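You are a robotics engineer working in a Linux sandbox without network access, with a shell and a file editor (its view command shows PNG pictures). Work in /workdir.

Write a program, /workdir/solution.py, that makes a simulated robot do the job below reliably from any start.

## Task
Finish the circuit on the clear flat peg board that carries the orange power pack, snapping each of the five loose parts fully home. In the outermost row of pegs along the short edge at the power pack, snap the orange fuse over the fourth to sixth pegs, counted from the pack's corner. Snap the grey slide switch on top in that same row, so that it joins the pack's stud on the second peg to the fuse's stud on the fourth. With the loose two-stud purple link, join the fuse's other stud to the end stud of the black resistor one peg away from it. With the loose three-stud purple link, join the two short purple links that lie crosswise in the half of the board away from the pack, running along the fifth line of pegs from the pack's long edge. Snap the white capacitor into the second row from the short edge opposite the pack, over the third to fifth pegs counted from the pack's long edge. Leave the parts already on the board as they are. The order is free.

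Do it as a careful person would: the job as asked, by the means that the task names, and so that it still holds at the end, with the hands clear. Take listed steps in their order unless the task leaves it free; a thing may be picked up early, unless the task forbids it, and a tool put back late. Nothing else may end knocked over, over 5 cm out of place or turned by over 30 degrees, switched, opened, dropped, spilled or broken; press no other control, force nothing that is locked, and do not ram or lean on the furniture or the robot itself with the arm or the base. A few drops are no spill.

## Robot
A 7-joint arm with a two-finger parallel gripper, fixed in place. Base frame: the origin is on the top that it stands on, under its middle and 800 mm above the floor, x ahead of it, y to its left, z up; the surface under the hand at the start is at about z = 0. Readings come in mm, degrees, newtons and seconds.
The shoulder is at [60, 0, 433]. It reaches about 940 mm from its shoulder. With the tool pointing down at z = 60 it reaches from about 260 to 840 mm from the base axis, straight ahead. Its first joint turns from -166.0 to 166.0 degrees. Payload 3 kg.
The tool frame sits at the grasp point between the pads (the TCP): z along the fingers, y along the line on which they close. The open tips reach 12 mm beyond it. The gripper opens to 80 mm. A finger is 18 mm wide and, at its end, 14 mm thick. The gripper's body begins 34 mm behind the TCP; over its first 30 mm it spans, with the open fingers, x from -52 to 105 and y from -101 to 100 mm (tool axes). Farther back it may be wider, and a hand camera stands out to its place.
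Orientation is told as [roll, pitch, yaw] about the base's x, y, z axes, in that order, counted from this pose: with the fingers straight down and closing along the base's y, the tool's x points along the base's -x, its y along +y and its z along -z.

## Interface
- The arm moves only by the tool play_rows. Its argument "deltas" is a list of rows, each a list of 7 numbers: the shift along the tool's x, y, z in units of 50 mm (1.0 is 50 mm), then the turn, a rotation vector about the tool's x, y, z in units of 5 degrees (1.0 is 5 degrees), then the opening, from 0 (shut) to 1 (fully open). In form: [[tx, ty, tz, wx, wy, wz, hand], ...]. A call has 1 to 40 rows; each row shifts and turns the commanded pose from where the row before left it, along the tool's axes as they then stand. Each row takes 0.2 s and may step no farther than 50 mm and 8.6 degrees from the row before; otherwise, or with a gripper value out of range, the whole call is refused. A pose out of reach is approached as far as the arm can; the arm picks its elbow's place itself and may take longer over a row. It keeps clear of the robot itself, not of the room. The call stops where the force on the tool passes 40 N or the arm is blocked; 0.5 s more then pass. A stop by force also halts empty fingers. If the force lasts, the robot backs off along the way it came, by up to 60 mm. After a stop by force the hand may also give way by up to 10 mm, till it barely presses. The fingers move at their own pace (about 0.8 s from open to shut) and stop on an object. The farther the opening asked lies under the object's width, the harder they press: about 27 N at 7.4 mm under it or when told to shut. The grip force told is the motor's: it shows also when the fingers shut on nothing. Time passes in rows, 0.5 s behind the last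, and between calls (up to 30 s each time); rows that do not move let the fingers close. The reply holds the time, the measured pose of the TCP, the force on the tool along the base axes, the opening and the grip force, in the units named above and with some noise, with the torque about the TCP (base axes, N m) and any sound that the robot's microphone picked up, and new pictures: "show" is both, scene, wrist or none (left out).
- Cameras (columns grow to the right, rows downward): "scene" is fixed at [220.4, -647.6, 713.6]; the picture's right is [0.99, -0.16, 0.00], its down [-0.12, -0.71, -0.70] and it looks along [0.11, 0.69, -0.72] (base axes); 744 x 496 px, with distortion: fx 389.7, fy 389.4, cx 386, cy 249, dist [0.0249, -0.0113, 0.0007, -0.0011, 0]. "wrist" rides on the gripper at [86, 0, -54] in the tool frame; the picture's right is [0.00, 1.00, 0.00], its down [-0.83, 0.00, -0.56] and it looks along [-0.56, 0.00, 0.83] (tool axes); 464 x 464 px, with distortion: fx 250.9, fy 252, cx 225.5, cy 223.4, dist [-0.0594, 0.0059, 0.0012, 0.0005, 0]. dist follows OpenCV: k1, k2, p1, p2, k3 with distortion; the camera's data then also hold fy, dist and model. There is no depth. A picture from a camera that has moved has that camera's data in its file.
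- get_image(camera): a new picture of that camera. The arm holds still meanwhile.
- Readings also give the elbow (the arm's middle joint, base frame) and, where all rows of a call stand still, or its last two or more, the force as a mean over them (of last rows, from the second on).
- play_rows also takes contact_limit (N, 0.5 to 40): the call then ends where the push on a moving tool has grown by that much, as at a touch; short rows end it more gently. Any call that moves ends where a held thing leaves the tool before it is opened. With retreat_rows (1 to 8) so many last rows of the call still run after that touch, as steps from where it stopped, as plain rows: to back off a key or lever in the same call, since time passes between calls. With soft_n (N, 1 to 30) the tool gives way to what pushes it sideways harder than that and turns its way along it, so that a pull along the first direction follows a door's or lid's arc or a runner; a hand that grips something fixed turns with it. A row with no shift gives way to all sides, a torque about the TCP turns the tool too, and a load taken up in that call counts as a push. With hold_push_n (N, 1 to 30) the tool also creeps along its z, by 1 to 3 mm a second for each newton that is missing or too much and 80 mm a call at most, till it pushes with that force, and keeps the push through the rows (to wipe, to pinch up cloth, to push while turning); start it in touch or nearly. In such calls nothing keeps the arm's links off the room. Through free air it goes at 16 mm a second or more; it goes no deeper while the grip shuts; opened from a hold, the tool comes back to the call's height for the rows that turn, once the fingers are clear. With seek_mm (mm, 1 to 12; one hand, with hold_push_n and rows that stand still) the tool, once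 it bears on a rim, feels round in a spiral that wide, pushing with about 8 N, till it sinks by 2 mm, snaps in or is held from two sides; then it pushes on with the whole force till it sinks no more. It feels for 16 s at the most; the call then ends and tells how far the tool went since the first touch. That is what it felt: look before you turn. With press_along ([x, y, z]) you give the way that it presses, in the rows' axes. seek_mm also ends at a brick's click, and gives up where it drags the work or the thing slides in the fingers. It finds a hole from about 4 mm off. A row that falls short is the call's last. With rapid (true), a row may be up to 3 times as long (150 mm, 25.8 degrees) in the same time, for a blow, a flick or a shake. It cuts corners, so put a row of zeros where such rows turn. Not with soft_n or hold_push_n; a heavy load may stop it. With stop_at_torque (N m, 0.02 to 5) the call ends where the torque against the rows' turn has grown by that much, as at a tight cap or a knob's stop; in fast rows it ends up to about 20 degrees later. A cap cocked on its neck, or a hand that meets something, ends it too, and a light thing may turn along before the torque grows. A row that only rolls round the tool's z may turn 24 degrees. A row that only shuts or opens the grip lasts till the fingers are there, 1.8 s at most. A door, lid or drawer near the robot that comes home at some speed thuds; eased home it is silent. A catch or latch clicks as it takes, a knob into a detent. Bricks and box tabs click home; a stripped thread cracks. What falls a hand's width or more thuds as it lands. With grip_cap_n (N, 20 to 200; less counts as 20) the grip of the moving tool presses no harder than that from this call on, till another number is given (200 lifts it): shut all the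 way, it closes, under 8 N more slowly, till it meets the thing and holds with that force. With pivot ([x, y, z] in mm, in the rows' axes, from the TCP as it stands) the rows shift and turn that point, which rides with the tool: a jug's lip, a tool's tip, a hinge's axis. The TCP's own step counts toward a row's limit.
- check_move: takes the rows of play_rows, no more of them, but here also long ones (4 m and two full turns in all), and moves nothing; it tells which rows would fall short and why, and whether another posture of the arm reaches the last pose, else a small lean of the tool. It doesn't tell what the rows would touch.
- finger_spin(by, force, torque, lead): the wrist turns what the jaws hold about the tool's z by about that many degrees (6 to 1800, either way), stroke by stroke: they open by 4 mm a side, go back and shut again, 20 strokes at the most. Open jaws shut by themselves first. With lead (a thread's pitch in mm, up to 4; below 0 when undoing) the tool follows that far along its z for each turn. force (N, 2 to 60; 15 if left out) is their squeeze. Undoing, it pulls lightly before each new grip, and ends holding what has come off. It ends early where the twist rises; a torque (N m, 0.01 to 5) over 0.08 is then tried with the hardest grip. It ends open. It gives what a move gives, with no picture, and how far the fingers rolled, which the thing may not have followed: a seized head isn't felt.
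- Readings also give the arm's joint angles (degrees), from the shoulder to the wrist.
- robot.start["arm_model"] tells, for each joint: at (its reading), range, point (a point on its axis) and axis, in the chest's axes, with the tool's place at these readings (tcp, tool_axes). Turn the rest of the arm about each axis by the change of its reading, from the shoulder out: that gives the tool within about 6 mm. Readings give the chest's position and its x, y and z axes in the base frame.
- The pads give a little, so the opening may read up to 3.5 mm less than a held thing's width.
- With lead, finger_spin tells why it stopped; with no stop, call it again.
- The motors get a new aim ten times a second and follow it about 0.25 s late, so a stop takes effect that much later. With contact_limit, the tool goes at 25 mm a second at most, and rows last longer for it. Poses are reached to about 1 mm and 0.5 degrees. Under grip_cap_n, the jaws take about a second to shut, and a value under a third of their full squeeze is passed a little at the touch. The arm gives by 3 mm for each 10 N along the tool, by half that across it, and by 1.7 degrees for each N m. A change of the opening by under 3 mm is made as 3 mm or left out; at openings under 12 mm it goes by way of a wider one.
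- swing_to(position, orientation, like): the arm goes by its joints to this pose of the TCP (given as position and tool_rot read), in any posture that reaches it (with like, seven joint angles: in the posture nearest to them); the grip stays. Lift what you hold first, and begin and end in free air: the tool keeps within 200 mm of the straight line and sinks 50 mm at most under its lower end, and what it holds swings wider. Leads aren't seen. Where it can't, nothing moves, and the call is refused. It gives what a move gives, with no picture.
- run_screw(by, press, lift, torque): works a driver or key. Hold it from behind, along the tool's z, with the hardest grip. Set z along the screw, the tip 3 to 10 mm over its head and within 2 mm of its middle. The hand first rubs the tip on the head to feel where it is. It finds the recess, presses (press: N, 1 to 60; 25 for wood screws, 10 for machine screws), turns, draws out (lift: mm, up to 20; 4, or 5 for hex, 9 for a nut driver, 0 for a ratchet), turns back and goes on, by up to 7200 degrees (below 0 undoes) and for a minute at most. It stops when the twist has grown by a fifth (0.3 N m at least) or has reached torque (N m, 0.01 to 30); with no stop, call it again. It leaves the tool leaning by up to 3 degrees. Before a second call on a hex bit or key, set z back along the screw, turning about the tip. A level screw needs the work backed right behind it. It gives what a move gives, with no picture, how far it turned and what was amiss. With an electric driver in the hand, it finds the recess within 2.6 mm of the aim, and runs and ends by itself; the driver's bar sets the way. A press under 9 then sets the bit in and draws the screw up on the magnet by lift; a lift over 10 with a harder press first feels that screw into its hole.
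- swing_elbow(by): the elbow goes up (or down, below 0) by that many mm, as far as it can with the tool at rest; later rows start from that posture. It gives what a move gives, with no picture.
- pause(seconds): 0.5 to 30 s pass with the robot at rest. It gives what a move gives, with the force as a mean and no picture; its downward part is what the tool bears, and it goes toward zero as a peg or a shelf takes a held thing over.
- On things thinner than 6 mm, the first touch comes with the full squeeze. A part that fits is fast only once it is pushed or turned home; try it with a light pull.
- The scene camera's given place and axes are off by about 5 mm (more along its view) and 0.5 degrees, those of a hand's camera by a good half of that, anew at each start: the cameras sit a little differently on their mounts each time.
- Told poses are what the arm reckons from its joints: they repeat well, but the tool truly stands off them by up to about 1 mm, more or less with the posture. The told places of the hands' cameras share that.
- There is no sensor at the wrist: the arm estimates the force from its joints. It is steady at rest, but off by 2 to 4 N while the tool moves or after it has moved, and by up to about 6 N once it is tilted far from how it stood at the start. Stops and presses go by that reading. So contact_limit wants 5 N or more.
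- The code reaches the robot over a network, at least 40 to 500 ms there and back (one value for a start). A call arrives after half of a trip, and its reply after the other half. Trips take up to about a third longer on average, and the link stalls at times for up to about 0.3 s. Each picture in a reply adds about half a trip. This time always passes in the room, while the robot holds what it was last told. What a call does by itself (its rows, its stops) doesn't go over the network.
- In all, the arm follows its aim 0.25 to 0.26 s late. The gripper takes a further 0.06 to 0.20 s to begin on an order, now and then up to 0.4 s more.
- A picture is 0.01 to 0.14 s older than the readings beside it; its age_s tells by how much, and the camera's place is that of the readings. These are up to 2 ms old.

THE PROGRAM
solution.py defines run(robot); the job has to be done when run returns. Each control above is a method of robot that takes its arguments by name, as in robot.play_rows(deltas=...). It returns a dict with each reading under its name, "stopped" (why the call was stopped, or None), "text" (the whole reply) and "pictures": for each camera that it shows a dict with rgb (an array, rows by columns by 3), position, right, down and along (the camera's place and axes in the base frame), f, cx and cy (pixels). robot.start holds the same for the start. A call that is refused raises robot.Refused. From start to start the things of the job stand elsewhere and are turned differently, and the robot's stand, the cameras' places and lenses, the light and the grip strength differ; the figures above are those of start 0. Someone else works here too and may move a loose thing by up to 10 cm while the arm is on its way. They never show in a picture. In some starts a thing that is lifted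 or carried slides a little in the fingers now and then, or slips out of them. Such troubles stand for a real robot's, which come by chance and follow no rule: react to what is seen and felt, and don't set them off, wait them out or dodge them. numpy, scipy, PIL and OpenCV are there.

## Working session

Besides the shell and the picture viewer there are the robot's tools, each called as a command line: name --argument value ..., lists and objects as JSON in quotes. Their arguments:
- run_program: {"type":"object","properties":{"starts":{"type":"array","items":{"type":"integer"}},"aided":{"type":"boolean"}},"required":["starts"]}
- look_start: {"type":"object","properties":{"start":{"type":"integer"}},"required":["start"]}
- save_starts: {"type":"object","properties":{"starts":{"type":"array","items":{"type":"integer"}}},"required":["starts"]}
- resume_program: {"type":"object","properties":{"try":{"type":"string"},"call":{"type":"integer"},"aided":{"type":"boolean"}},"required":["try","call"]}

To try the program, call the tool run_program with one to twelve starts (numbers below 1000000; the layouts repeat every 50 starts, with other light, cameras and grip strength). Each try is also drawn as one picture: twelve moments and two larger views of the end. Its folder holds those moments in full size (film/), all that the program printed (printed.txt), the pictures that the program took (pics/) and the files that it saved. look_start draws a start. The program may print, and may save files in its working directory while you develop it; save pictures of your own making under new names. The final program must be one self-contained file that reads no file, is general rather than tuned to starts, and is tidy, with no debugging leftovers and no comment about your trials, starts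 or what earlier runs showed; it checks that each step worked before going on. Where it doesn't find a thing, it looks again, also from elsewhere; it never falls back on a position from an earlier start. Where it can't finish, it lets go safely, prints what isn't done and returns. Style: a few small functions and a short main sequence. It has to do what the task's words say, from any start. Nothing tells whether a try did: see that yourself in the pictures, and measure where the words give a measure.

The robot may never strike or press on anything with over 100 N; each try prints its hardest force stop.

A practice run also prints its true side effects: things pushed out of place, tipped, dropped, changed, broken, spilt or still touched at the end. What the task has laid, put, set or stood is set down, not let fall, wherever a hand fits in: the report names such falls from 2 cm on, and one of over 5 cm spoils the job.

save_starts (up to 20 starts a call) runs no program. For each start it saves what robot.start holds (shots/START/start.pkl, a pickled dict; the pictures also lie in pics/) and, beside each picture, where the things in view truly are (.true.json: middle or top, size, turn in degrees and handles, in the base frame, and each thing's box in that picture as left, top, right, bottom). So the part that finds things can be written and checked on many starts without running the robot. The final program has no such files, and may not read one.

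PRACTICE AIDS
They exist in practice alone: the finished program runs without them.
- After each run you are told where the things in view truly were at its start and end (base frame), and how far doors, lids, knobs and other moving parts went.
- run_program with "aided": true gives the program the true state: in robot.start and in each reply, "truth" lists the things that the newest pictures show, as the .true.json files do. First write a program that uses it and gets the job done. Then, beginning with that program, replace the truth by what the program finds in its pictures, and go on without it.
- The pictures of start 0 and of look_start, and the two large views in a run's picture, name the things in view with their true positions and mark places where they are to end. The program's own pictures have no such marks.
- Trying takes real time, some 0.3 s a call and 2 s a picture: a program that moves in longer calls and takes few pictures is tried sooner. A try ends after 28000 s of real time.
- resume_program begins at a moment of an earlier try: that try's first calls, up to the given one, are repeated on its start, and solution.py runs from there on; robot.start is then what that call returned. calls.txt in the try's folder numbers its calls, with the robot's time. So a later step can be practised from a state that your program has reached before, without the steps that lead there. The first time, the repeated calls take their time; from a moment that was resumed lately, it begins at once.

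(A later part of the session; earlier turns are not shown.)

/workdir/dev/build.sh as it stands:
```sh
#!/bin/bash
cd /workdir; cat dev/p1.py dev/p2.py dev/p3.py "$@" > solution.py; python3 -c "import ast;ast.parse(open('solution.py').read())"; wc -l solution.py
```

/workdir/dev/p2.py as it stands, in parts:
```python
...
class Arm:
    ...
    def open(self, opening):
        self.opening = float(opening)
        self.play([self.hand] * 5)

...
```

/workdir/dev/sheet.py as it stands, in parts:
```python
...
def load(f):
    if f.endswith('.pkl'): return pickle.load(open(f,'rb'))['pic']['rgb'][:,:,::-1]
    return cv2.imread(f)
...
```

```bash
cd /workdir; grep -B2 -A14 "draw_near" runs/070_start72/log.txt | grep -vE "refine board" | sed 's/stops so far.*//; s/mean force.*//' | cut -c1-235 | head -40; dev/build.sh; awk 'length>120{print FNR": "length": "$0}' solution.py
```

```text
#77 locate/search/look_from/look PIC wrist
   seen capacitor [(1.61, [130.0, 810.0, 0.0, 0.0])]
#78 draw_near/approach/soar/swing t567.9 [121.7, 727.5, 150.0] [-0.1, -0.1, -90.1] F [-0.4, -0.7, 0.6] w 80.0 0.0 
#79 draw_near/approach/travel/move t569.9 [129.9, 826.2, 94.8] [0.2, 36.1, -89.9] F [-1.9, -1.5, -0.6] w 0.0 21.5 
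#80 draw_near/approach/travel/move t571.0 [130.0, 825.8, 30.4] [0.2, 36.2, -89.9] F [-1.4, -2.0, 1.1] w 0.0 21.4 
#81 fetch/move_aside/draw_near/touch t574.2 [129.6, 827.6, 17.5] [-0.4, 36.0, -90.3] F [-1.2, -1.8, 1.7] w 0.0 21.3 
#82 fetch/move_aside/draw_near/slide t578.0 [130.4, 754.1, 19.3] [-0.3, 35.8, -90.2] F [-1.4, 1.2, 0.7] w 0.0 21.5 
#83 draw_near/slide/rise/move t579.3 [130.5, 754.6, 94.9] [-0.2, 35.7, -90.2] F [-1.2, -1.7, 0.7] w 0.0 20.8 
#84 locate/look_from/soar/move t581.3 [127.6, 726.2, 149.5] [-0.2, -0.1, -90.1] F [-0.5, -0.5, 0.7] w 0.0 21.5 
#85 locate/look_from/soar/swing t584.1 [128.5, 726.8, 149.6] [-0.1, 0.2, 174.4] F [-0.2, -1.2, -0.1] w 0.0 21.7 
#86 fetch/locate/look_from/look PIC wrist
#87 search_closely/look_from/soar/swing t587.4 [129.3, 726.4, 240.1] [0.0, -0.1, -95.4] F [-0.4, -0.4, -0.8] w 0.0 20.7 
#88 search_closely/search_closely/look_from/look PIC wrist
#89 search_closely/look_from/soar/swing t590.3 [128.9, 726.7, 240.2] [-0.2, -0.1, 174.6] F [0.2, -0.3, -1.1] w 0.0 21.3 
#90 search_closely/search_closely/look_from/look PIC wrist
#91 search_closely/look_from/soar/swing t593.2 [129.2, 726.9, 239.9] [-0.1, -0.2, 84.7] F [-1.0, -0.6, -0.1] w 0.0 21.2 
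#92 search_closely/search_closely/look_from/look PIC wrist
#93 search_closely/look_from/soar/swing t596.0 [129.3, 726.9, 240.1] [-0.2, -0.1, -5.5] F [-0.4, -0.7, -0.4] w 0.0 21.2 
#94 search_closely/search_closely/look_from/look PIC wrist
1253 solution.py
```

```bash
cd /workdir; grep -A12 "^#94 " runs/070_start72/log.txt | cut -c1-170; ls runs/070_start72/pics | tr '\n' ' ' | cut -c1-900; python3 - <<'E'
import pickle,cv2,numpy as np
ims=[pickle.load(open(f'/workdir/runs/070_start72/v{n:03d}.pkl','rb'))['pic']['rgb'][:,:,::-1] for n in (77,86)]
cv2.imwrite('/workdir/tmp/a.png',np.hstack(ims))
E
```

```text
#94 search_closely/search_closely/look_from/look PIC wrist
   refine board [435.83 541.61   0.    62.7    0.     0.  ] d [0.69 1.62 0.   0.13 0.   0.  ] ['24/24'] 
   refine board [435.83 541.61   0.    62.7    0.     0.  ] d [ 0.  0.  0. -0.  0.  0.] ['0/0'] 
   refine board [435.83 541.61   0.    62.7    0.     0.  ] d [ 0.  0.  0. -0.  0.  0.] ['0/0'] 
   refine board [435.83 541.61   0.    62.7    0.     0.  ] d [ 0.  0.  0. -0.  0.  0.] ['0/0'] 
   ON BOARD capacitor [129.8 740.5  -0.2  -0.2   0.2] rel [ 36. 363.  -0. -63.] 
   PICK capacitor (0, 180, 0, 0, 0, 0, 0) trouble 0.0
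#95 pick/approach/soar/swing t605.0 [129.1, 726.1, 150.3] [0.1, 0.2, 179.9] F [-0.8, 0.0, 0.2] w 0.0 22.1 
#96 pick/approach/travel/move t606.2 [129.4, 741.0, 94.3] [-0.1, -0.5, 179.8] F [-0.7, -0.2, -0.3] w 30.0 0.0 
#97 pick/approach/travel/move t607.3 [130.3, 740.7, 59.7] [0.0, 0.0, 179.9] F [0.5, -0.5, 0.0] w 30.0 0.1 
#98 fetch/pick/pick/look PIC wrist
   refine capacitor [129.9  739.72  -0.12  -0.18   0.22  -0.  ] d [ 0.1  -0.79  0.13 -0.01  0.    0.  ] ['4/4'] 
#99 fetch/pick/pick/move t608.5 [129.7, 739.8, 26.3] [0.0, -0.5, 179.9] F [-0.1, -0.7, 0.4] w 30.0 0.2 
290_scene.json 290_scene.png 293_wrist.json 293_wrist.png 295_wrist.json 295_wrist.png 298_wrist.json 298_wrist.png 300_wrist.json 300_wrist.png 302_wrist.json 302_wrist.png 304_wrist.json 304_wrist.png 306_wrist.json 306_wrist.png 308_wrist.json 308_wrist.png 310_wrist.json 310_wrist.png 312_wrist.json 312_wrist.png 315_wrist.json 315_wrist.png 317_wrist.json 317_wrist.png 319_wrist.json 319_wrist.png 323_wrist.json 323_wrist.png 325_wrist.json 325_wrist.png 327_wrist.json 327_wrist.png 329_wrist.json 329_wrist.png 331_wrist.json 331_wrist.png 334_wrist.json 334_wrist.png 336_wrist.json 336_wrist.png 338_wrist.json 338_wrist.png 340_wrist.json 340_wrist.png 342_wrist.json 342_wrist.png 344_wrist.json 344_wrist.png 346_wrist.json 346_wrist.png 349_wrist.json 349_wrist.png 351_wrist.json 351_wrist.png 353_wrist.json 353_wrist.png 355_wrist.json 355_wrist.png 357_wrist.json 357_wrist.png 3
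```

View /workdir/tmp/a.png

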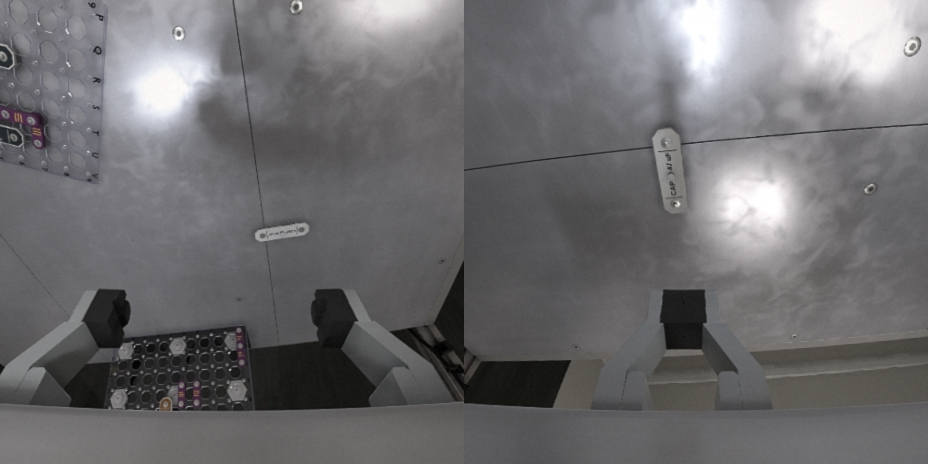

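run_program --starts '[25,26,27,28,29]' --aided false

```text
start 25: the program ran to its end; ended at 1311 s after 963 calls; force stops 0; side effects: none; picture: runs/071_start25/film.png
truly, at the start (base frame, mm): circuit board middle [575.0, 618.0, 4.0], turned 177.0 degrees; main switch middle [177.0, 600.0, 12.0], slid to 0.0 (shut 0.0, open 6.0); slide switch module middle [180.0, 600.0, 5.0], turned 0.0 degrees; short link middle [280.0, 470.0, 5.0], turned 0.0 degrees; fuse module middle [180.0, 680.0, 5.0], turned 0.0 degrees
truly, at the end (base frame, mm): circuit board middle [586.0, 630.0, 4.0], turned 175.0 degrees; capacitor module middle [577.0, 532.0, 10.0], turned 174.0 degrees; upper medium link middle [554.0, 591.0, 17.0], turned -5.0 degrees; short link middle [538.0, 564.0, 10.0], turned 175.0 degrees; tapped resistor middle [612.0, 614.0, 10.0], turned 175.0 degrees; short link middle [570.0, 617.0, 10.0], turned 175.0 degrees; tapped resistor middle [529.0, 621.0, 10.0], turned 175.0 degrees; short link middle [616.0, 655.0, 17.0], turned 175.0 degrees; short link middle [532.0, 663.0, 17.0], turned 175.0 degrees; lower medium link middle [617.0, 669.0, 10.0], turned 175.0 degrees; jack plug middle [673.0, 700.0, 35.0], turned 175.0 degrees; short link middle [634.0, 696.0, 10.0], turned 175.0 degrees; tapped resistor middle [564.0, 702.0, 10.0], turned 175.0 degrees; short link middle [565.0, 716.0, 17.0], turned 175.0 degrees; resistor module middle [536.0, 705.0, 10.0], turned 175.0 degrees; power pack middle [664.0, 722.0, 16.0], turned 175.0 degrees
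truly, parts that move: main switch slides from 0 (shut) to 6 (open) mm: 0 at the start, 0 to 0 on the way, 0 at the end
Setback: stopped in row 10: the held thing left the tool; the commanded pose is now the measured one
Setback: stopped in row 3: the held thing left the tool; the commanded pose is now the measured one
Fitted: the fuse.
Fitted: the switch.
Fitted: the capacitor.
Fitted: the two-stud link.
Fitted: the three-stud link.
Not done: 1 of the parts on the board won't stay latched.

start 26: the program ran to its end; ended at 252 s after 162 calls; force stops 0; side effects: none; picture: runs/071_start26/film.png
truly, at the start (base frame, mm): circuit board middle [531.0, 86.0, 4.0], turned 18.0 degrees; main switch middle [400.0, 323.0, 12.0], slid to 0.0 (shut 0.0, open 6.0); slide switch module middle [400.0, 320.0, 5.0], turned -90.0 degrees; fuse module middle [480.0, 320.0, 5.0], turned -90.0 degrees; short link middle [550.0, 165.0, 10.0], turned 18.0 degrees; tapped resistor middle [500.0, 91.0, 10.0], turned 18.0 degrees; short link middle [540.0, 103.0, 10.0], turned 18.0 degrees; short link middle [270.0, 220.0, 5.0], turned -90.0 degrees; capacitor module middle [560.0, 320.0, 6.0], turned -90.0 degrees; tapped resistor middle [580.0, 116.0, 10.0], turned 18.0 degrees; short link middle [513.0, 51.0, 17.0], turned 18.0 degrees; lower medium link middle [517.0, 37.0, 10.0], turned 18.0 degrees; upper medium link middle [270.0, 100.0, 5.0], turned -90.0 degrees; short link middle [593.0, 76.0, 17.0], turned 18.0 degrees; jack plug middle [478.0, -12.0, 35.0], turned 18.0 degrees; short link middle [512.0, 6.0, 10.0], turned 18.0 degrees
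truly, at the end (base frame, mm): circuit board middle [531.0, 86.0, 4.0], turned 18.0 degrees; short link middle [540.0, 103.0, 10.0], turned 18.0 degrees; tapped resistor middle [500.0, 91.0, 10.0], turned 18.0 degrees; short link middle [550.0, 165.0, 10.0], turned 18.0 degrees; short link middle [513.0, 51.0, 17.0], turned 18.0 degrees; tapped resistor middle [580.0, 116.0, 10.0], turned 18.0 degrees; short link middle [593.0, 76.0, 17.0], turned 18.0 degrees; lower medium link middle [517.0, 37.0, 10.0], turned 18.0 degrees; jack plug middle [478.0, -12.0, 35.0], turned 18.0 degrees; tapped resistor middle [579.0, 28.0, 10.0], turned 18.0 degrees; short link middle [512.0, 6.0, 10.0], turned 18.0 degrees; short link middle [583.0, 14.0, 17.0], turned 18.0 degrees; resistor module middle [606.0, 36.0, 10.0], turned 18.0 degrees; power pack middle [495.0, -29.0, 16.0], turned 18.0 degrees; lead middle [473.0, -47.0, 43.0]; fuse module middle [480.0, 320.0, 5.0], turned -90.0 degrees
truly, parts that move: main switch slides from 0 (shut) to 6 (open) mm: 0 at the start, 0 to 0 on the way, 0 at the end
Setback: the views of the board disagree
Setback: the views of the board disagree
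Setback: the views of the board disagree
Setback: the views of the board disagree
Setback: the views of the board disagree
Setback: the views of the board disagree
Setback: the views of the board disagree
Setback: the views of the board disagree
Not done: the fuse isn't snapped home.
Not done: the switch isn't snapped home.
Not done: the capacitor isn't snapped home.
Not done: the two-stud link isn't snapped home.
Not done: the three-stud link isn't snapped home.

start 27: the program ran to its end; ended at 384 s after 271 calls; force stops 0; side effects: none; picture: runs/071_start27/film.png
truly, at the start (base frame, mm): circuit board middle [527.0, 20.0, 4.0], turned 35.0 degrees; short link middle [270.0, 320.0, 5.0], turned -90.0 degrees; main switch middle [400.0, 423.0, 12.0], slid to 0.0 (shut 0.0, open 6.0); slide switch module middle [400.0, 420.0, 5.0], turned -90.0 degrees; upper medium link middle [270.0, 200.0, 5.0], turned -90.0 degrees; fuse module middle [480.0, 420.0, 5.0], turned -90.0 degrees; battery middle [-167.0, 368.0, 19.0], turned -90.0 degrees; capacitor module middle [560.0, 420.0, 6.0], turned -90.0 degrees; battery middle [-186.0, 368.0, 19.0], turned 90.0 degrees; battery holder middle [-186.0, 368.0, 15.0], turned -90.0 degrees
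truly, at the end (base frame, mm): circuit board middle [527.0, 20.0, 4.0], turned 35.0 degrees; upper medium link middle [526.0, 71.0, 17.0], turned -145.0 degrees; short link middle [531.0, 40.0, 10.0], turned 35.0 degrees; short link middle [521.0, 102.0, 10.0], turned 35.0 degrees; tapped resistor middle [565.0, 64.0, 10.0], turned 35.0 degrees; short link middle [589.0, 30.0, 17.0], turned 35.0 degrees; tapped resistor middle [496.0, 16.0, 10.0], turned 35.0 degrees; capacitor module middle [471.0, 100.0, 10.0], turned -145.0 degrees; short link middle [521.0, -19.0, 17.0], turned 35.0 degrees; lower medium link middle [529.0, -30.0, 10.0], turned 35.0 degrees; tapped resistor middle [591.0, -20.0, 10.0], turned 35.0 degrees; resistor module middle [613.0, -4.0, 10.0], turned 35.0 degrees; short link middle [599.0, -32.0, 17.0], turned 35.0 degrees; short link middle [533.0, -61.0, 10.0], turned 35.0 degrees; jack plug middle [506.0, -89.0, 35.0], turned 35.0 degrees; short link middle [638.0, -39.0, 17.0], turned 34.0 degrees
truly, parts that move: main switch slides from 0 (shut) to 6 (open) mm: 0 at the start, 0 to 0 on the way, 0 at the end
Fitted: the fuse.
Fitted: the switch.
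Fitted: the capacitor.
Fitted: the two-stud link.
Fitted: the three-stud link.

start 28: the program ran to its end; ended at 530 s after 334 calls; force stops 0; side effects: none; picture: runs/071_start28/film.png
truly, at the start (base frame, mm): circuit board middle [426.0, 655.0, 4.0], turned 83.0 degrees; upper medium link middle [350.0, 420.0, 5.0], turned 0.0 degrees; short link middle [230.0, 420.0, 5.0], turned 0.0 degrees; jack plug middle [492.0, 565.0, 35.0], turned 83.0 degrees; lead middle [522.0, 547.0, 43.0]; slide switch module middle [130.0, 550.0, 5.0], turned 0.0 degrees; power pack middle [515.0, 574.0, 16.0], turned 83.0 degrees; tapped resistor middle [409.0, 629.0, 10.0], turned 83.0 degrees; short link middle [450.0, 624.0, 17.0], turned 83.0 degrees; short link middle [490.0, 605.0, 10.0], turned 83.0 degrees; lower medium link middle [464.0, 622.0, 10.0], turned 83.0 degrees; short link middle [414.0, 671.0, 10.0], turned 83.0 degrees; fuse module middle [130.0, 630.0, 5.0], turned 0.0 degrees; short link middle [362.0, 705.0, 10.0], turned 83.0 degrees; tapped resistor middle [499.0, 674.0, 10.0], turned 83.0 degrees; short link middle [513.0, 672.0, 17.0], turned 83.0 degrees
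truly, at the end (base frame, mm): circuit board middle [426.0, 657.0, 4.0], turned 83.0 degrees; jack plug middle [492.0, 568.0, 35.0], turned 83.0 degrees; lead middle [522.0, 549.0, 43.0]; short link middle [450.0, 626.0, 17.0], turned 83.0 degrees; tapped resistor middle [408.0, 631.0, 10.0], turned 83.0 degrees; lower medium link middle [464.0, 624.0, 10.0], turned 83.0 degrees; short link middle [490.0, 607.0, 10.0], turned 83.0 degrees; short link middle [414.0, 673.0, 10.0], turned 83.0 degrees; power pack middle [515.0, 576.0, 16.0], turned 83.0 degrees; upper medium link middle [388.0, 691.0, 17.0], turned -98.0 degrees; main switch middle [548.0, 616.0, 25.0], slid to 0.0 (shut 0.0, open 6.0); short link middle [461.0, 709.0, 17.0], turned 83.0 degrees; short link middle [513.0, 674.0, 17.0], turned 83.0 degrees; tapped resistor middle [499.0, 676.0, 10.0], turned 83.0 degrees; slide switch module middle [547.0, 613.0, 17.0], turned -97.0 degrees; capacitor module middle [329.0, 670.0, 10.0], turned 83.0 degrees
truly, parts that move: main switch slides from 0 (shut) to 6 (open) mm: 0 at the start, 0 to 0 on the way, 0 at the end
Setback: stopped in row 5: the held thing left the tool; the commanded pose is now the measured one
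Fitted: the fuse.
Fitted: the switch.
Fitted: the capacitor.
Fitted: the two-stud link.
Fitted: the three-stud link.

start 29: the program ran to its end; ended at 560 s after 351 calls; force stops 0; side effects: none; picture: runs/071_start29/film.png
truly, at the start (base frame, mm): circuit board middle [815.0, 188.0, 4.0], turned -133.0 degrees; upper medium link middle [615.0, 120.0, 5.0], turned -45.0 degrees; short link middle [530.0, 205.0, 5.0], turned -45.0 degrees; resistor module middle [725.0, 196.0, 10.0], turned -133.0 degrees; short link middle [756.0, 167.0, 17.0], turned -133.0 degrees; short link middle [734.0, 226.0, 17.0], turned -133.0 degrees; battery middle [187.0, -70.0, 19.0], turned -45.0 degrees; tapped resistor middle [744.0, 216.0, 10.0], turned -133.0 degrees; tapped resistor middle [786.0, 138.0, 10.0], turned -133.0 degrees; battery middle [174.0, -83.0, 19.0], turned 135.0 degrees; six-stud link middle [248.0, -187.0, 10.0], turned -45.0 degrees; battery holder middle [174.0, -84.0, 15.0], turned -45.0 degrees; main switch middle [549.0, 370.0, 12.0], slid to 0.0 (shut 0.0, open 6.0); fan middle [278.0, -257.0, 51.0], turned to -0.0 degrees (shut 0.0, open 360.0); short link middle [189.0, -128.0, 17.0], turned -45.0 degrees; slide switch module middle [551.0, 368.0, 5.0], turned -45.0 degrees
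truly, at the end (base frame, mm): circuit board middle [812.0, 191.0, 4.0], turned -138.0 degrees; short link middle [752.0, 174.0, 17.0], turned -138.0 degrees; tapped resistor middle [780.0, 143.0, 10.0], turned -138.0 degrees; upper medium link middle [820.0, 141.0, 17.0], turned 43.0 degrees; short link middle [811.0, 171.0, 10.0], turned -138.0 degrees; resistor module middle [724.0, 205.0, 10.0], turned -138.0 degrees; short link middle [829.0, 111.0, 10.0], turned -138.0 degrees; short link middle [735.0, 234.0, 17.0], turned -138.0 degrees; tapped resistor middle [744.0, 224.0, 10.0], turned -138.0 degrees; short link middle [695.0, 236.0, 17.0], turned 42.0 degrees; short link middle [814.0, 231.0, 17.0], turned -138.0 degrees; tapped resistor middle [842.0, 200.0, 10.0], turned -138.0 degrees; lower medium link middle [805.0, 241.0, 10.0], turned -138.0 degrees; capacitor module middle [878.0, 119.0, 10.0], turned -137.0 degrees; fuse module middle [707.0, 265.0, 10.0], turned -138.0 degrees; jack plug middle [820.0, 302.0, 35.0], turned -138.0 degrees
truly, parts that move: main switch slides from 0 (shut) to 6 (open) mm: 0 at the start, 0 to 0 on the way, 0 at the end; fan turns from 0 (shut) to 360 (open) degrees: -0 at the start, -0 to -0 on the way, -0 at the end
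Setback: the switch isn't where it was expected
Fitted: the fuse.
Fitted: the switch.
Fitted: the capacitor.
Fitted: the two-stud link.
Fitted: the three-stud link.
```

```bash
cd /workdir; ls; ls dev runs | head -150; wc -l solution.py
```

```text
dev
pics
runs
shots
solution.py
start0
tmp
dev:
L.py
base.py
build.sh
dbg.py
geo.py
lg.sh
load.py
old
old2
old3
old4
old5
old6
old7
old8
old9
p1.py
p2.py
p3.py
sheet.py
vis.py
x1.py
x2.py
x3.py
x4.py
x5.py
x6.py
x7.py
x8.py
x9.py

runs:
002_start1
003_start0
004_start0
005_start0
006_start13
006_start15
006_start2
006_start3
006_start7
006_start9
007_start13
008_start13
009_start13
010_start19
011_start13
012_start0
012_start14
012_start2
012_start4
012_start7
013_start2
014_start4
015_start2
017_start0
017_start14
017_start5
017_start7
018_start7
019_start5
019_start7
020_start5
021_start5
021_start8
022_start55
023_start5
023_start8
024_start5
025_start5
025_start8
026_start0
026_start14
026_start5
026_start7
027_start5
028_start5
029_start5
030_start13
030_start16
030_start60
030_start63
030_start66
030_start9
031_start13
031_start16
031_start9
032_start10
032_start13
032_start16
032_start9
033_start100
033_start103
033_start105
033_start107
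033_start108
033_start114
034_start16
035_start16
036_start16
036_start63
037_start16
037_start59
037_start63
038_start16
038_start59
038_start63
039_start16
039_start59
039_start63
040_start16
040_start59
040_start63
041_start13
042_start66
043_start10
043_start59
043_start63
044_start109
044_start55
044_start60
045_start110
045_start113
045_start116
045_start9
046_start116
046_start51
046_start58
046_start62
046_start67
046_start9
047_start103
047_start116
048_start103
049_start110
050_start103
051_start103
052_start62
053_start9
054_start113
055_start150
055_start151
055_start152
055_start153
055_start154
055_start155
055_start156
055_start157
055_start158
1253 solution.py
```

```bash
cd /workdir; cat dev/p1*.py
```

```text
"""Snaps five loose parts into the clear peg board that carries the power pack.

Lengths are in mm, angles in degrees, and a pose is a 4 x 4 matrix. The board's frame lies on the
table under its middle, with y along the long edge and the pack in the corner of negative x and y.
A part's frame lies under its middle, with x along it. The hand's frame lies at the grasp point,
with z up the fingers and the camera on the side of negative x.
"""
import re
from collections import namedtuple
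from functools import lru_cache
from itertools import islice

import cv2
import numpy as np
from numpy.linalg import inv, norm
from scipy import ndimage
from scipy.optimize import least_squares
from scipy.spatial import cKDTree
from scipy.spatial.transform import Rotation

Kind = namedtuple("Kind", "length width studs colour ink least", defaults=[None])
Grip = namedtuple("Grip", "at side skew lean across cant high", defaults=[0] * 7)
Seat = namedtuple("Seat", "name x y turn layer grip press after", defaults=[Grip(), 0, None])

PURPLE, ORANGE, BLACK, GREY = (105, 40, 100), (235, 120, 50), (45, 50, 50), (115, 128, 125)
WHITE, SILVER, YELLOW = (215, 215, 210), (170, 170, 170), (225, 170, 90)
KINDS = {
    "two-stud link": Kind(42, 13, (-14, 14), PURPLE, None, (0.58, 0.54)),
    "three-stud link": Kind(70, 13, (-28, 0, 28), PURPLE, None, (0.58, 0.54)),
    "fuse": Kind(78, 22, (-28, 28), ORANGE, BLACK, (0.6, 0.45)),
    "switch": Kind(78, 22, (-28, 28), GREY, WHITE, (0.6, 0.33)),
    "capacitor": Kind(78, 22, (-28, 28), WHITE, BLACK, (0.6, 0.58)),
    "resistor": Kind(78, 22, (-28, 28), BLACK, WHITE),
    "tapped resistor": Kind(78, 22, (-28, 0, 28), BLACK, WHITE),
}
FITTED = [
    Seat("resistor", 56, -70, 90, 1), Seat("tapped resistor", 28, -70, 90, 1),
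    Seat("tapped resistor", 56, 14, 90, 1), Seat("tapped resistor", -28, 14, 90, 1),
    Seat("three-stud link", -28, -42, 0, 1), Seat("two-stud link", -42, -70, 0, 1),
    Seat("two-stud link", 14, 14, 0, 1), Seat("two-stud link", 42, 70, 0, 1),
    Seat("two-stud link", -28, -28, 90, 2), Seat("two-stud link", 28, -84, 90, 2),
    Seat("two-stud link", 56, -28, 90, 2),
]
WANTED = [
    Seat("fuse", 28, -126, 0, 1, grip=Grip(-24, high=1)),
    Seat("switch", -28, -126, 0, 2, press=-8, after="fuse"),
    Seat("capacitor", 0, 98, 0, 1),
    Seat("two-stud link", 56, -112, 90, 2, grip=Grip(-4), after="fuse"),
    Seat("three-stud link", 28, 42, 90, 2),
]
SPRINGY = [WANTED[0], FITTED[0], FITTED[-1], WANTED[3]] + 3 * [WANTED[1]]  # parts that a press may spring, bottom up
BOARD = np.array([97.5, 139.5])  # half its size
PLATE, BODY, STUD = 4.5, 7.5, 2.5  # heights of a part's foot on the board, of the part and of a stud or peg
BLOCKS = [  # middle, half size and height
    (0, 0, 100, 142, 2.5),  # the board
    (-70, -112, 26, 27, 32),  # the pack
    (-88, -98, 32, 45, 72),  # its lead
]
FINE = 4  # samples per mm in close matching
BLUR = 0.7  # the camera's blur in pixels

SHOULDER = np.array([60.0, 0.0])
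WRIST = (0, 0, 207)
REACH = (305, 760)  # distances of the wrist from the shoulder at which the hand works well
FINE_REACH = 748  # the farthest for fitting a part
TWIST = (-108, 200)  # the wrist's range about the line from the shoulder
TIP = 11.8  # from the grasp point to the fingertips
GAP = 2.8  # the fingertips stay this far above a held part's foot, clear of the pegs
SAFE = 95  # height at which the empty hand clears all on the board
CARRY = 30  # height of a carried part's foot, clear of the parts on the board
PROFILE = ((-110, 34), (-70, 34), (52, 40), (52, 150), (52, 210), (52, 270))  # the camera and the wrist from the side
PALM = ([(x, y, 34) for x in (-35, 0, 35) for y in range(-105, 106, 15)]
        + [(x, y, z) for x, z in PROFILE for y in (-25, 0, 25)])
HANDLES = np.array(sorted(([x, y, PLATE] for x in range(-91, 92, 7) for y in range(-112, 113, 28)), key=norm))
ROLL = (50, -24)  # how far the hand can lean either way at the table
ROLL_REACH = (497, 565)  # distances from the shoulder at which it can
TRIES = 8
SHIFTS = sorted(np.mgrid[-350:351:10, -350:351:10].reshape(2, -1).T, key=norm)


class Setback(Exception):
    """A step didn't work out."""


# Geometry

def pose(x=0.0, y=0.0, z=0.0, yaw=0.0, pitch=0.0, roll=0.0):
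    T = np.eye(4)
    T[:3, :3] = Rotation.from_euler("xyz", [roll, pitch, yaw], degrees=True).as_matrix()
    T[:3, 3] = x, y, z
    return T


def apply(T, points):
    return np.asarray(points, float) @ T[:3, :3].T + T[:3, 3]


def heading(T):
    return np.degrees(np.arctan2(T[1, 0], T[0, 0]))


def wrap(angle, middle=0.0):
    return (angle - middle + 180) % 360 - 180 + middle


def seated(seat):
    """The pose in the board's frame of a part that is home."""
    return pose(seat.x, seat.y, PLATE + (seat.layer - 1) * BODY, seat.turn)


def grid(half_x, half_y, scale):
    nx, ny = round(half_x * scale), round(half_y * scale)
    y, x = np.mgrid[-ny:ny + 1, -nx:nx + 1] / scale
    return np.dstack([x, y, 0 * x])


def outline(name, T, points):
    """Signed distance of points from the eight-sided outline of a part that lies at T."""
    kind = KINDS[name]
    x, y, _ = np.moveaxis(abs(apply(inv(T), points)), -1, 0)
    dx, dy = x - kind.length / 2, y - kind.width / 2
    return np.maximum(np.maximum(dx, dy), (dx + dy + 0.275 * kind.width) / np.sqrt(2))


def spine(name, T):
    """Points along the middle line of a part that lies at T."""
    return apply(T, [[x, 0, 0] for x in np.linspace(-0.5, 0.5, 5) * KINDS[name].length])


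def apart(name, T, other):
    """How far a part that lies at T is beside another pose at the most, whichever way round it lies."""
    line = spine(name, other)
    return min(norm((spine(name, T) - way)[:, :2], axis=1).max() for way in (line, line[::-1]))


def relief(name, T, points):
    """How high a part that lies at T stands at points or close beside them."""
    x, y, _ = apply(inv(T), points).T
    on_stud = np.any([np.hypot(x - at, y) < 5 for at in KINDS[name].studs], 0)
    return (outline(name, T, points) < 2.5) * (T[2, 3] + BODY + STUD * on_stud)


def fingers(hand, opening):
    """Points all over the fingers' ends."""
    across = opening / 2 + np.linspace(0, 14, 4)
    return apply(hand, [[x, y, z] for x in np.linspace(-9, 9, 5) for y in (*across, *-across) for z in (-TIP, -2, 8)])


def gripping(grip):
    """The hand's pose in the frame of a part that it grips; a leaning hand has its lowest corner at the place."""
    place = pose(grip.at, grip.across, yaw=grip.side + grip.skew)
    tips = pose(-grip.lean / 5.5, 0, GAP + grip.high + grip.lean / 10, pitch=grip.lean, roll=grip.cant)
    return place @ tips @ pose(z=TIP)


def pinching(lean):
    """The pose of a leaning hand whose fingertips just clear the table, at a link that lies across at the origin."""
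    return pose(z=7.3, pitch=lean) @ pose(-2.2, 0, TIP - 2.2)


def grips(name):
    """Ways to grip a part by its sides, or a link by its ends. Gripped askew or canted, it turns square."""
    steps = int(KINDS[name].length / 6) - 2
    ways = [Grip(3 * step) for step in range(-steps, steps + 1)]
    ways += [Grip(side=90, across=across) for across in (-8, -4, 0, 4, 8) if "link" in name]
    ways = [way._replace(lean=lean) for way in ways for lean in (0, 12, 24, 32, 40)]
    ways += [Grip(skew=skew) for skew in (-40, -20, 20, 40)] + [Grip(cant=cant) for cant in (-5, 5)]
    return [way._replace(side=way.side + turn) for way in ways for turn in (0, 180)]


def span(name, grip):
    return KINDS[name].length if grip.side % 180 else KINDS[name].width


def opening_for(name, grip):
    return span(name, grip) + 8 + 0.8 * abs(grip.skew)


def is_bare(points, margin):
    """Which points of the board stay clear of all parts, also when the circuit is finished."""
    return np.all([outline(seat.name, seated(seat), points) > margin for seat in FITTED + WANTED], 0)


def off_board(board, points):
    """Signed distance of points from the board's outline."""
    return (abs(apply(inv(board), points)[..., :2]) - BOARD).max(-1)


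# Seeing

class View:
    """A picture with its camera; mount is the correction to the camera's told pose."""

    def __init__(self, picture, mount=np.eye(4), on_hand=True):
        self.rgb = np.asarray(picture["rgb"], np.float32)
        self.told = np.eye(4)
        self.told[:3] = np.column_stack([picture[k] for k in ("right", "down", "along", "position")])
        self.camera = self.told @ mount
        self.focal = np.array([picture["f"], picture.get("fy", picture["f"])])
        self.centre = np.array([picture["cx"], picture["cy"]])
        self.dist = picture.get("dist", np.zeros(5))
        self.clear = np.zeros(self.rgb.shape[:2], np.uint8)
        self.clear[3:-3, 3:-3] = 1
        if on_hand:
            self.clear[round(self.centre[1] + 0.24 * self.focal[1]):] = 0

    def project(self, points):
        local = apply(inv(self.camera), points)
        x, y = np.moveaxis(np.clip(local[..., :2] / np.maximum(local[..., 2:], 1e-3), -3, 3), -1, 0)
        r2 = np.minimum(x * x + y * y, 4.0)
        k1, k2, p1, p2, k3 = self.dist
        gain = 1 + r2 * (k1 + r2 * (k2 + r2 * k3))
        u = x * gain + 2 * p1 * x * y + p2 * (r2 + 2 * x * x)
        v = y * gain + 2 * p2 * x * y + p1 * (r2 + 2 * y * y)
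        return np.stack([u, v], -1) * self.focal + self.centre

    def pixels(self, points):
        """The rows and the columns of points."""
        last = np.array(self.clear.shape[::-1]) - 1
        u, v = np.moveaxis(self.project(points).round().clip(0, last).astype(int), -1, 0)
        return v, u

    def shows(self, points):
        return self.clear[self.pixels(points)] > 0

    def mask(self, name, T, clear):
        """Marks the pixels of a part as fit or unfit for use."""
        x, y = KINDS[name].length / 2 + 4, KINDS[name].width / 2 + 6
        corners = self.project(apply(T, [[x, y, BODY], [x, -y, BODY], [-x, -y, BODY], [-x, y, BODY]]))
        cv2.fillConvexPoly(self.clear, corners.astype(np.int32), int(clear))

    def sample(self, points):
        pixels = self.project(points).astype(np.float32)
        return cv2.remap(self.rgb, pixels, None, cv2.INTER_CUBIC, borderMode=cv2.BORDER_REPLICATE)

    def purple(self, points):
        """For each point: 1 if it looks purple, -1 if it doesn't, 0 if the view doesn't show it."""
        r, g, b = np.moveaxis(np.log(cv2.GaussianBlur(self.rgb, (0, 0), 0.8) + 20), -1, 0)
        hue = np.minimum(r - g - np.median(r - g), 1.5 * (b - g - np.median(b - g)))
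        return np.where(hue[self.pixels(points)] > 0.14, 1, -1) * self.shows(points)


def paint(image, points, name, T, scale):
    """Draws the top face of a part that lies at T into an image whose pixels lie at points."""
    kind = KINDS[name]
    x, y, _ = np.moveaxis(apply(inv(T), points), -1, 0)

    def fill(distance, colour):
        cover = np.clip(0.5 - distance * scale, 0, 1)[..., None]
        image[:] = image * (1 - cover) + cover * colour

    def bar(at, half_x, half_y):
        return np.maximum(abs(x - at) - half_x, abs(y) - half_y)

    edge = outline(name, T, points)
    if kind.ink:
        fill(edge, WHITE)
        fill(edge + 1.0, kind.colour)
        for at in (-21.25, 21.25):
            fill(bar(at, 0.4, 7.7), kind.ink)
    else:
        fill(edge, kind.colour)
        for at in np.add.outer(kind.studs[1:], (-17, -14, -11)).ravel():
            fill(bar(at, 0.7, 4.6), YELLOW)
    if name == "switch":
        fill(bar(0, 9, 4.5), BLACK)
    for at in kind.studs:
        fill(np.hypot(x - at, y) - 4.5, SILVER)


def tones(image, wide):
    """Local contrast in brightness and in two hues, free of exposure, shadow and colour cast."""
    r, g, b = np.moveaxis(np.log(np.maximum(image, 0) + 20), -1, 0)
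    tone = np.dstack([(r + g + b) / 3, 3 * ((r + b) / 2 - g), 1.5 * (r - b)]).astype(np.float32)
    return cv2.GaussianBlur(tone, (0, 0), 0.6) - cv2.GaussianBlur(tone, (0, 0), wide)


@lru_cache(None)
def pattern(name, yaw, ground):
    """The tones of the board or of a part as seen from afar, and where they count."""
    step, half = (4, 152) if name == "board" else (2, 60)
    points = apply(pose(yaw=-yaw), grid(half, half, 1))
    x, y, _ = np.moveaxis(points, -1, 0)
    image = np.full(points.shape, ground, np.float32)
    if name == "board":
        image[(abs(x + 70) < 23) & (abs(y + 112) < 24) | (abs(x + 81) < 12) & (abs(y + 86) < 26)] = ORANGE
        for seat in FITTED:
            paint(image, points, seat.name, seated(seat), 1)
        inside = (abs(x) < 100) & (abs(y + 20) < 125)
    else:
        paint(image, points, name, pose(), 1)
        if name == "capacitor":
            image[(abs(x) < 20) & (abs(y) < 2)] = 150
        inside = outline(name, pose(), points) < 10
    mask = inside[::step, ::step].astype(np.float32)
    image = tones(cv2.GaussianBlur(image, (0, 0), 1.3)[::step, ::step], 4.5) * mask[..., None]
    return image / norm(image), mask


def spot(view, name, height):
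    """Rough poses at which the board or a part may lie in a view, best first, each with its score."""
    step, yaws = (4, range(0, 360, 5)) if name == "board" else (2, range(0, 180, 10))
    middle = SHOULDER if name == "board" else view.camera[:2, 3]
    points = apply(pose(*middle, height), grid(250 * step, 250 * step, 1 / step))
    detail = np.sqrt(abs(np.linalg.det(np.stack(np.gradient(view.project(points), axis=(0, 1)), -1))))
    valid = view.shows(points) & (detail > 0.4) & (detail < 20)
    if not valid.any():
        return []
    left, top, w, h = cv2.boundingRect(valid.astype(np.uint8))
    valid, points = valid[top:top + h, left:left + w], points[top:top + h, left:left + w]
    image = tones(view.sample(points), 4.5) * valid[..., None]
    energy = (image ** 2).sum(-1) + 0.04 ** 2
    best, turn = np.zeros(valid.shape), np.zeros(valid.shape)
    for yaw in yaws:
        for ground in (135, 330) if name == "capacitor" else (150,):
            model, mask = pattern(name, yaw, ground)
            score = sum(cv2.filter2D(image[..., c], -1, model[..., c], borderType=0) for c in range(3))
            score /= np.sqrt(cv2.filter2D(energy, -1, mask))
            turn[score > best] = yaw
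            best = np.maximum(best, score)
    tops = (best == cv2.dilate(best, np.ones((21, 21)))) & (best > 0.25) & valid
    hits = [(score, pose(x, y, 0, yaw)) for score, (x, y, _), yaw in zip(best[tops], points[tops], turn[tops])]
    return sorted(hits, key=lambda hit: -hit[0])


def edges(image):
    """Edge strength and direction, the same whichever side is the brighter."""
    gy, gx = np.gradient(cv2.GaussianBlur(np.sqrt(np.maximum(image, 0)), (0, 0), 1.0), axis=(0, 1))
    field = np.dstack([(gx * gx - gy * gy).sum(-1), (2 * gx * gy).sum(-1)])
    return (field / (norm(field, axis=-1, keepdims=True) + 1e-9) ** 0.65).astype(np.float32)


@lru_cache(None)
def face(name, margin, scale):
    points = grid(KINDS[name].length / 2 + margin, KINDS[name].width / 2 + margin, scale)
    image = np.full(points.shape, 140 if scale == FINE else 100, np.float32)
    paint(image, points, name, pose(), scale)
    return image


def expected_edges(view, name, T, at, margin, scale):
    """The edges of a part's face, blurred as the view blurs them at a place along it."""
    pixels = view.project(apply(T, [[at, 0, BODY], [at + 1, 0, BODY], [at, 1, BODY]]))
    blur = np.minimum(BLUR * scale / (norm(pixels[1:] - pixels[0], axis=1) + 1e-6), 10)
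    return edges(cv2.GaussianBlur(face(name, margin, scale), (0, 0), blur[0], sigmaY=blur[1]))


def seen_edges(view, name, T, margin, scale):
    points = grid(KINDS[name].length / 2 + margin, KINDS[name].width / 2 + margin, scale)
    return edges(view.sample(apply(T @ pose(z=BODY), points)))


def match(seen, model):
    """The best score of the model in what is seen, and its offset from the middle in samples."""
    scores = cv2.matchTemplate(seen, model, cv2.TM_CCORR_NORMED)
    j, i = np.unravel_index(scores.argmax(), scores.shape)
    if not (0 < i < scores.shape[1] - 1 and 0 < j < scores.shape[0] - 1):
        return 0.0, np.zeros(2)
    top = [(a - c) / (2 * (a - 2 * b + c) - 1e-9) for a, b, c in (scores[j, i - 1:i + 2], scores[j - 1:j + 2, i])]
    return scores[j, i], np.array([i, j]) + top - (np.array(scores.shape[::-1]) - 1) / 2


def shape_fit(view, name, T):
    """Turns and shifts a rough pose till the part's edges match best; gives the score and the pose."""
    model = expected_edges(view, name, T, 0, 7, 2)
    fits = []
    for yaw in range(-45, 46, 3):
        score, shift = match(seen_edges(view, name, T @ pose(yaw=yaw), 17, 2), model)
        fits.append((score, T @ pose(yaw=yaw) @ pose(*shift / 2)))
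    return max(fits, key=lambda fit: fit[0])


def is_underside(view, name, T):
    """Whether a link is plain purple where its face has stripes."""
    stripes = [[at - 14 + x, y, BODY] for at in KINDS[name].studs[1:] for x in (-2, 0, 2) for y in (-2, 0, 2)]
    return view.purple(apply(T, stripes)).sum() > 0


def likeness(views, name, T):
    """How well a part's edges match, on average, in the views that show its face."""
    shown = [view for view in views if view.shows(spine(name, T)).all() and not is_underside(view, name, T)]
    scores = [match(seen_edges(view, name, T, 6, 2), expected_edges(view, name, T, 0, 3, 2))[0] for view in shown]
    return sum(scores) / max(len(scores), 2)


def resembles(views, name, T):
    """Whether the views show a part at T. A link has to be purple, and not just one half of a longer link."""
    bands = [[at - x, y, BODY] for at in KINDS[name].studs[1:] for x in (6.5, 21.5) for y in range(-4, 5, 2)]
    if "link" in name and sum(view.purple(apply(T, bands)).sum() for view in views) <= 0:
        return False
    longer = [1.1 * likeness(views, "three-stud link", T @ pose(x)) for x in (-14, 14) if name == "two-stud link"]
    return likeness(views, name, T) > max([0.46] + longer)


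def is_on_edge(views, name, T):
    """Whether a link rests on one of its long edges, with its face aslant."""
    flat, *aslant = (likeness(views, name, T @ pose(z=BODY, roll=roll) @ pose(z=-BODY)) for roll in (0, -45, 45))
    return max(aslant) > flat


def recognise(view, name, wanted):
    """The whole parts of a kind in a view, at poses that are wanted, as (score, pose), best first."""
    kind, found = KINDS[name], []
    ends = [[side * (kind.length / 2 + 10), 0, BODY] for side in (-1, 1)]
    for tone, rough in [hit for hit in spot(view, name, 5) if hit[0] > kind.least[0] and wanted(hit[1])][:4]:
        shape, T = shape_fit(view, name, rough)
        if shape > kind.least[1] and view.shows(apply(T, ends)).all() and not is_underside(view, name, T):
            found.append((tone + shape, T))
    return sorted(found, key=lambda hit: -hit[0])


def stray_link(views, name, place, known, wanted):
    """The rough pose of a link at wanted points near a place, whichever face is up, that isn't known; or None."""
    for view in views:
        for other, T in known:
            if "link" in other:
                view.mask(other, T, False)
    points = apply(pose(*place[:2, 3]), [grid(120, 120, 0.6) + (0, 0, z) for z in range(2, 34, 2)])
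    votes = np.array([view.purple(points) for view in views])
    purple = (votes.sum(0) >= 2) & wanted(points[0])
    lumps = ndimage.label(ndimage.binary_dilation(purple, iterations=4))[0] * purple
    sizes = np.bincount(lumps[purple], minlength=1)
    if sizes.max() < 20:
        return None
    lump = points[lumps == sizes.argmax()]
    x, y, z = lump.mean(0)
    dx, dy = np.linalg.eigh(np.cov(lump[:, :2].T))[1][:, 1]
    turn = wrap(2 * np.degrees(np.arctan2(dy, dx)), 2 * heading(place)) / 2
    T = pose(x, y, max(z - 9, 0), turn)
    along, across, _ = apply(inv(T), points[(votes > 0).sum(0) >= 2]).T
    ends = np.percentile(along[(abs(along) < 0.8 * KINDS[name].length) & (abs(across) < 4)], (2, 98))
    share = np.ptp(ends) / KINDS[name].length
    return T @ pose(ends.mean() * (share < 1.1)) if share > 0.4 else None


def marks(name):
    """The studs and printed lines of a part: place along it, half length and half width."""
    kind = KINDS[name]
    lines = [(at, 2, 12.5) for at in (-21.25, 21.25)] if kind.ink else [(at - 14, 5.5, 7.5) for at in kind.studs[1:]]
    return lines + [(at, 5.5, 5.5) for at in kind.studs]


def sight(view, parts, T, play):
    """Seeks each open mark of parts, given in the frame T, within play; gives rows of place, pixel and score."""
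    found = []
    for name, place in parts:
        seen = seen_edges(view, name, T @ place, 3 + play, FINE)
        for at, half_x, half_y in marks(name):
            point = apply(place, [at, 0, BODY])
            covered = any(above[2, 3] > place[2, 3] and outline(other, above, point) < 5 for other, above in parts)
            if covered or not view.shows(apply(T @ place, [[at - half_x, 0, BODY], [at + half_x, 0, BODY]])).all():
                continue
            model = expected_edges(view, name, T @ place, at, 3, FINE)
            left, right = (round(model.shape[1] // 2 + (at + side * half_x) * FINE) for side in (-1, 1))
            top, bottom = (round(model.shape[0] // 2 + side * half_y * FINE) for side in (-1, 1))
            more = 2 * play * FINE + 1
            score, shift = match(seen[top:bottom + more, left:right + more], model[top:bottom + 1, left:right + 1])
            found.append([*point, *view.project(apply(T @ place, [at, 0, BODY] + np.append(shift / FINE, 0))), score])
    return np.reshape(found, (-1, 6))


def refine(views, parts, T, freedom, plays, mount_freedom=np.zeros(6)):
    """Fits the frame T of some parts, and the camera's mount if it is free, to the parts' marks.

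    The freedoms tell how far each pose may be off. Gives the frame and, for each view, which marks agree.
    """
    scale = np.concatenate([freedom, mount_freedom])
    cameras = [view.camera for view in views]

    def misses(change):
        for view, camera, found in zip(views, cameras, sightings):
            view.camera = camera @ pose(*(change * scale)[6:])
            yield view.project(apply(T @ pose(*(change * scale)[:6]), found[:, :3])) - found[:, 3:5]

    def residuals(change, tolerance):
        weights = np.maximum(np.concatenate(sightings)[:, 5:] - 0.3, 0.01) / 0.2
        miss = np.concatenate(list(misses(change)))
        return np.append(weights * miss / (1 + (norm(miss, axis=1, keepdims=True) / tolerance) ** 2) ** 0.45, change)

    change = np.zeros(12)
    for play in plays:
        sightings = [sight(view, parts, T @ pose(*(change * scale)[:6]), play) for view in views]
        for tolerance in (10.0, 3.0, 1.0):
            change = least_squares(residuals, change, args=[tolerance]).x
        agree = [(norm(miss, axis=1) < 1.6) & (found[:, 5] > 0.4) for miss, found in zip(misses(change), sightings)]
    return T @ pose(*(change * scale)[:6]), agree


def dark_places(views, board):
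    """Places round the board where the views show something dark in place of the bare table."""
    points = apply(pose(*board[:2, 3]), grid(600, 600, 0.1))
    shown = np.array([view.shows(points) for view in views])
    greys = np.array([cv2.medianBlur(view.sample(points).mean(-1).clip(0, 255).astype(np.uint8), 5) for view in views])
    votes = (np.where(greys > 0.55 * np.median(greys[shown]), 1, -1) * shown).sum(0)
    return points[(votes < 0) & (off_board(board, points) > 10)]
```

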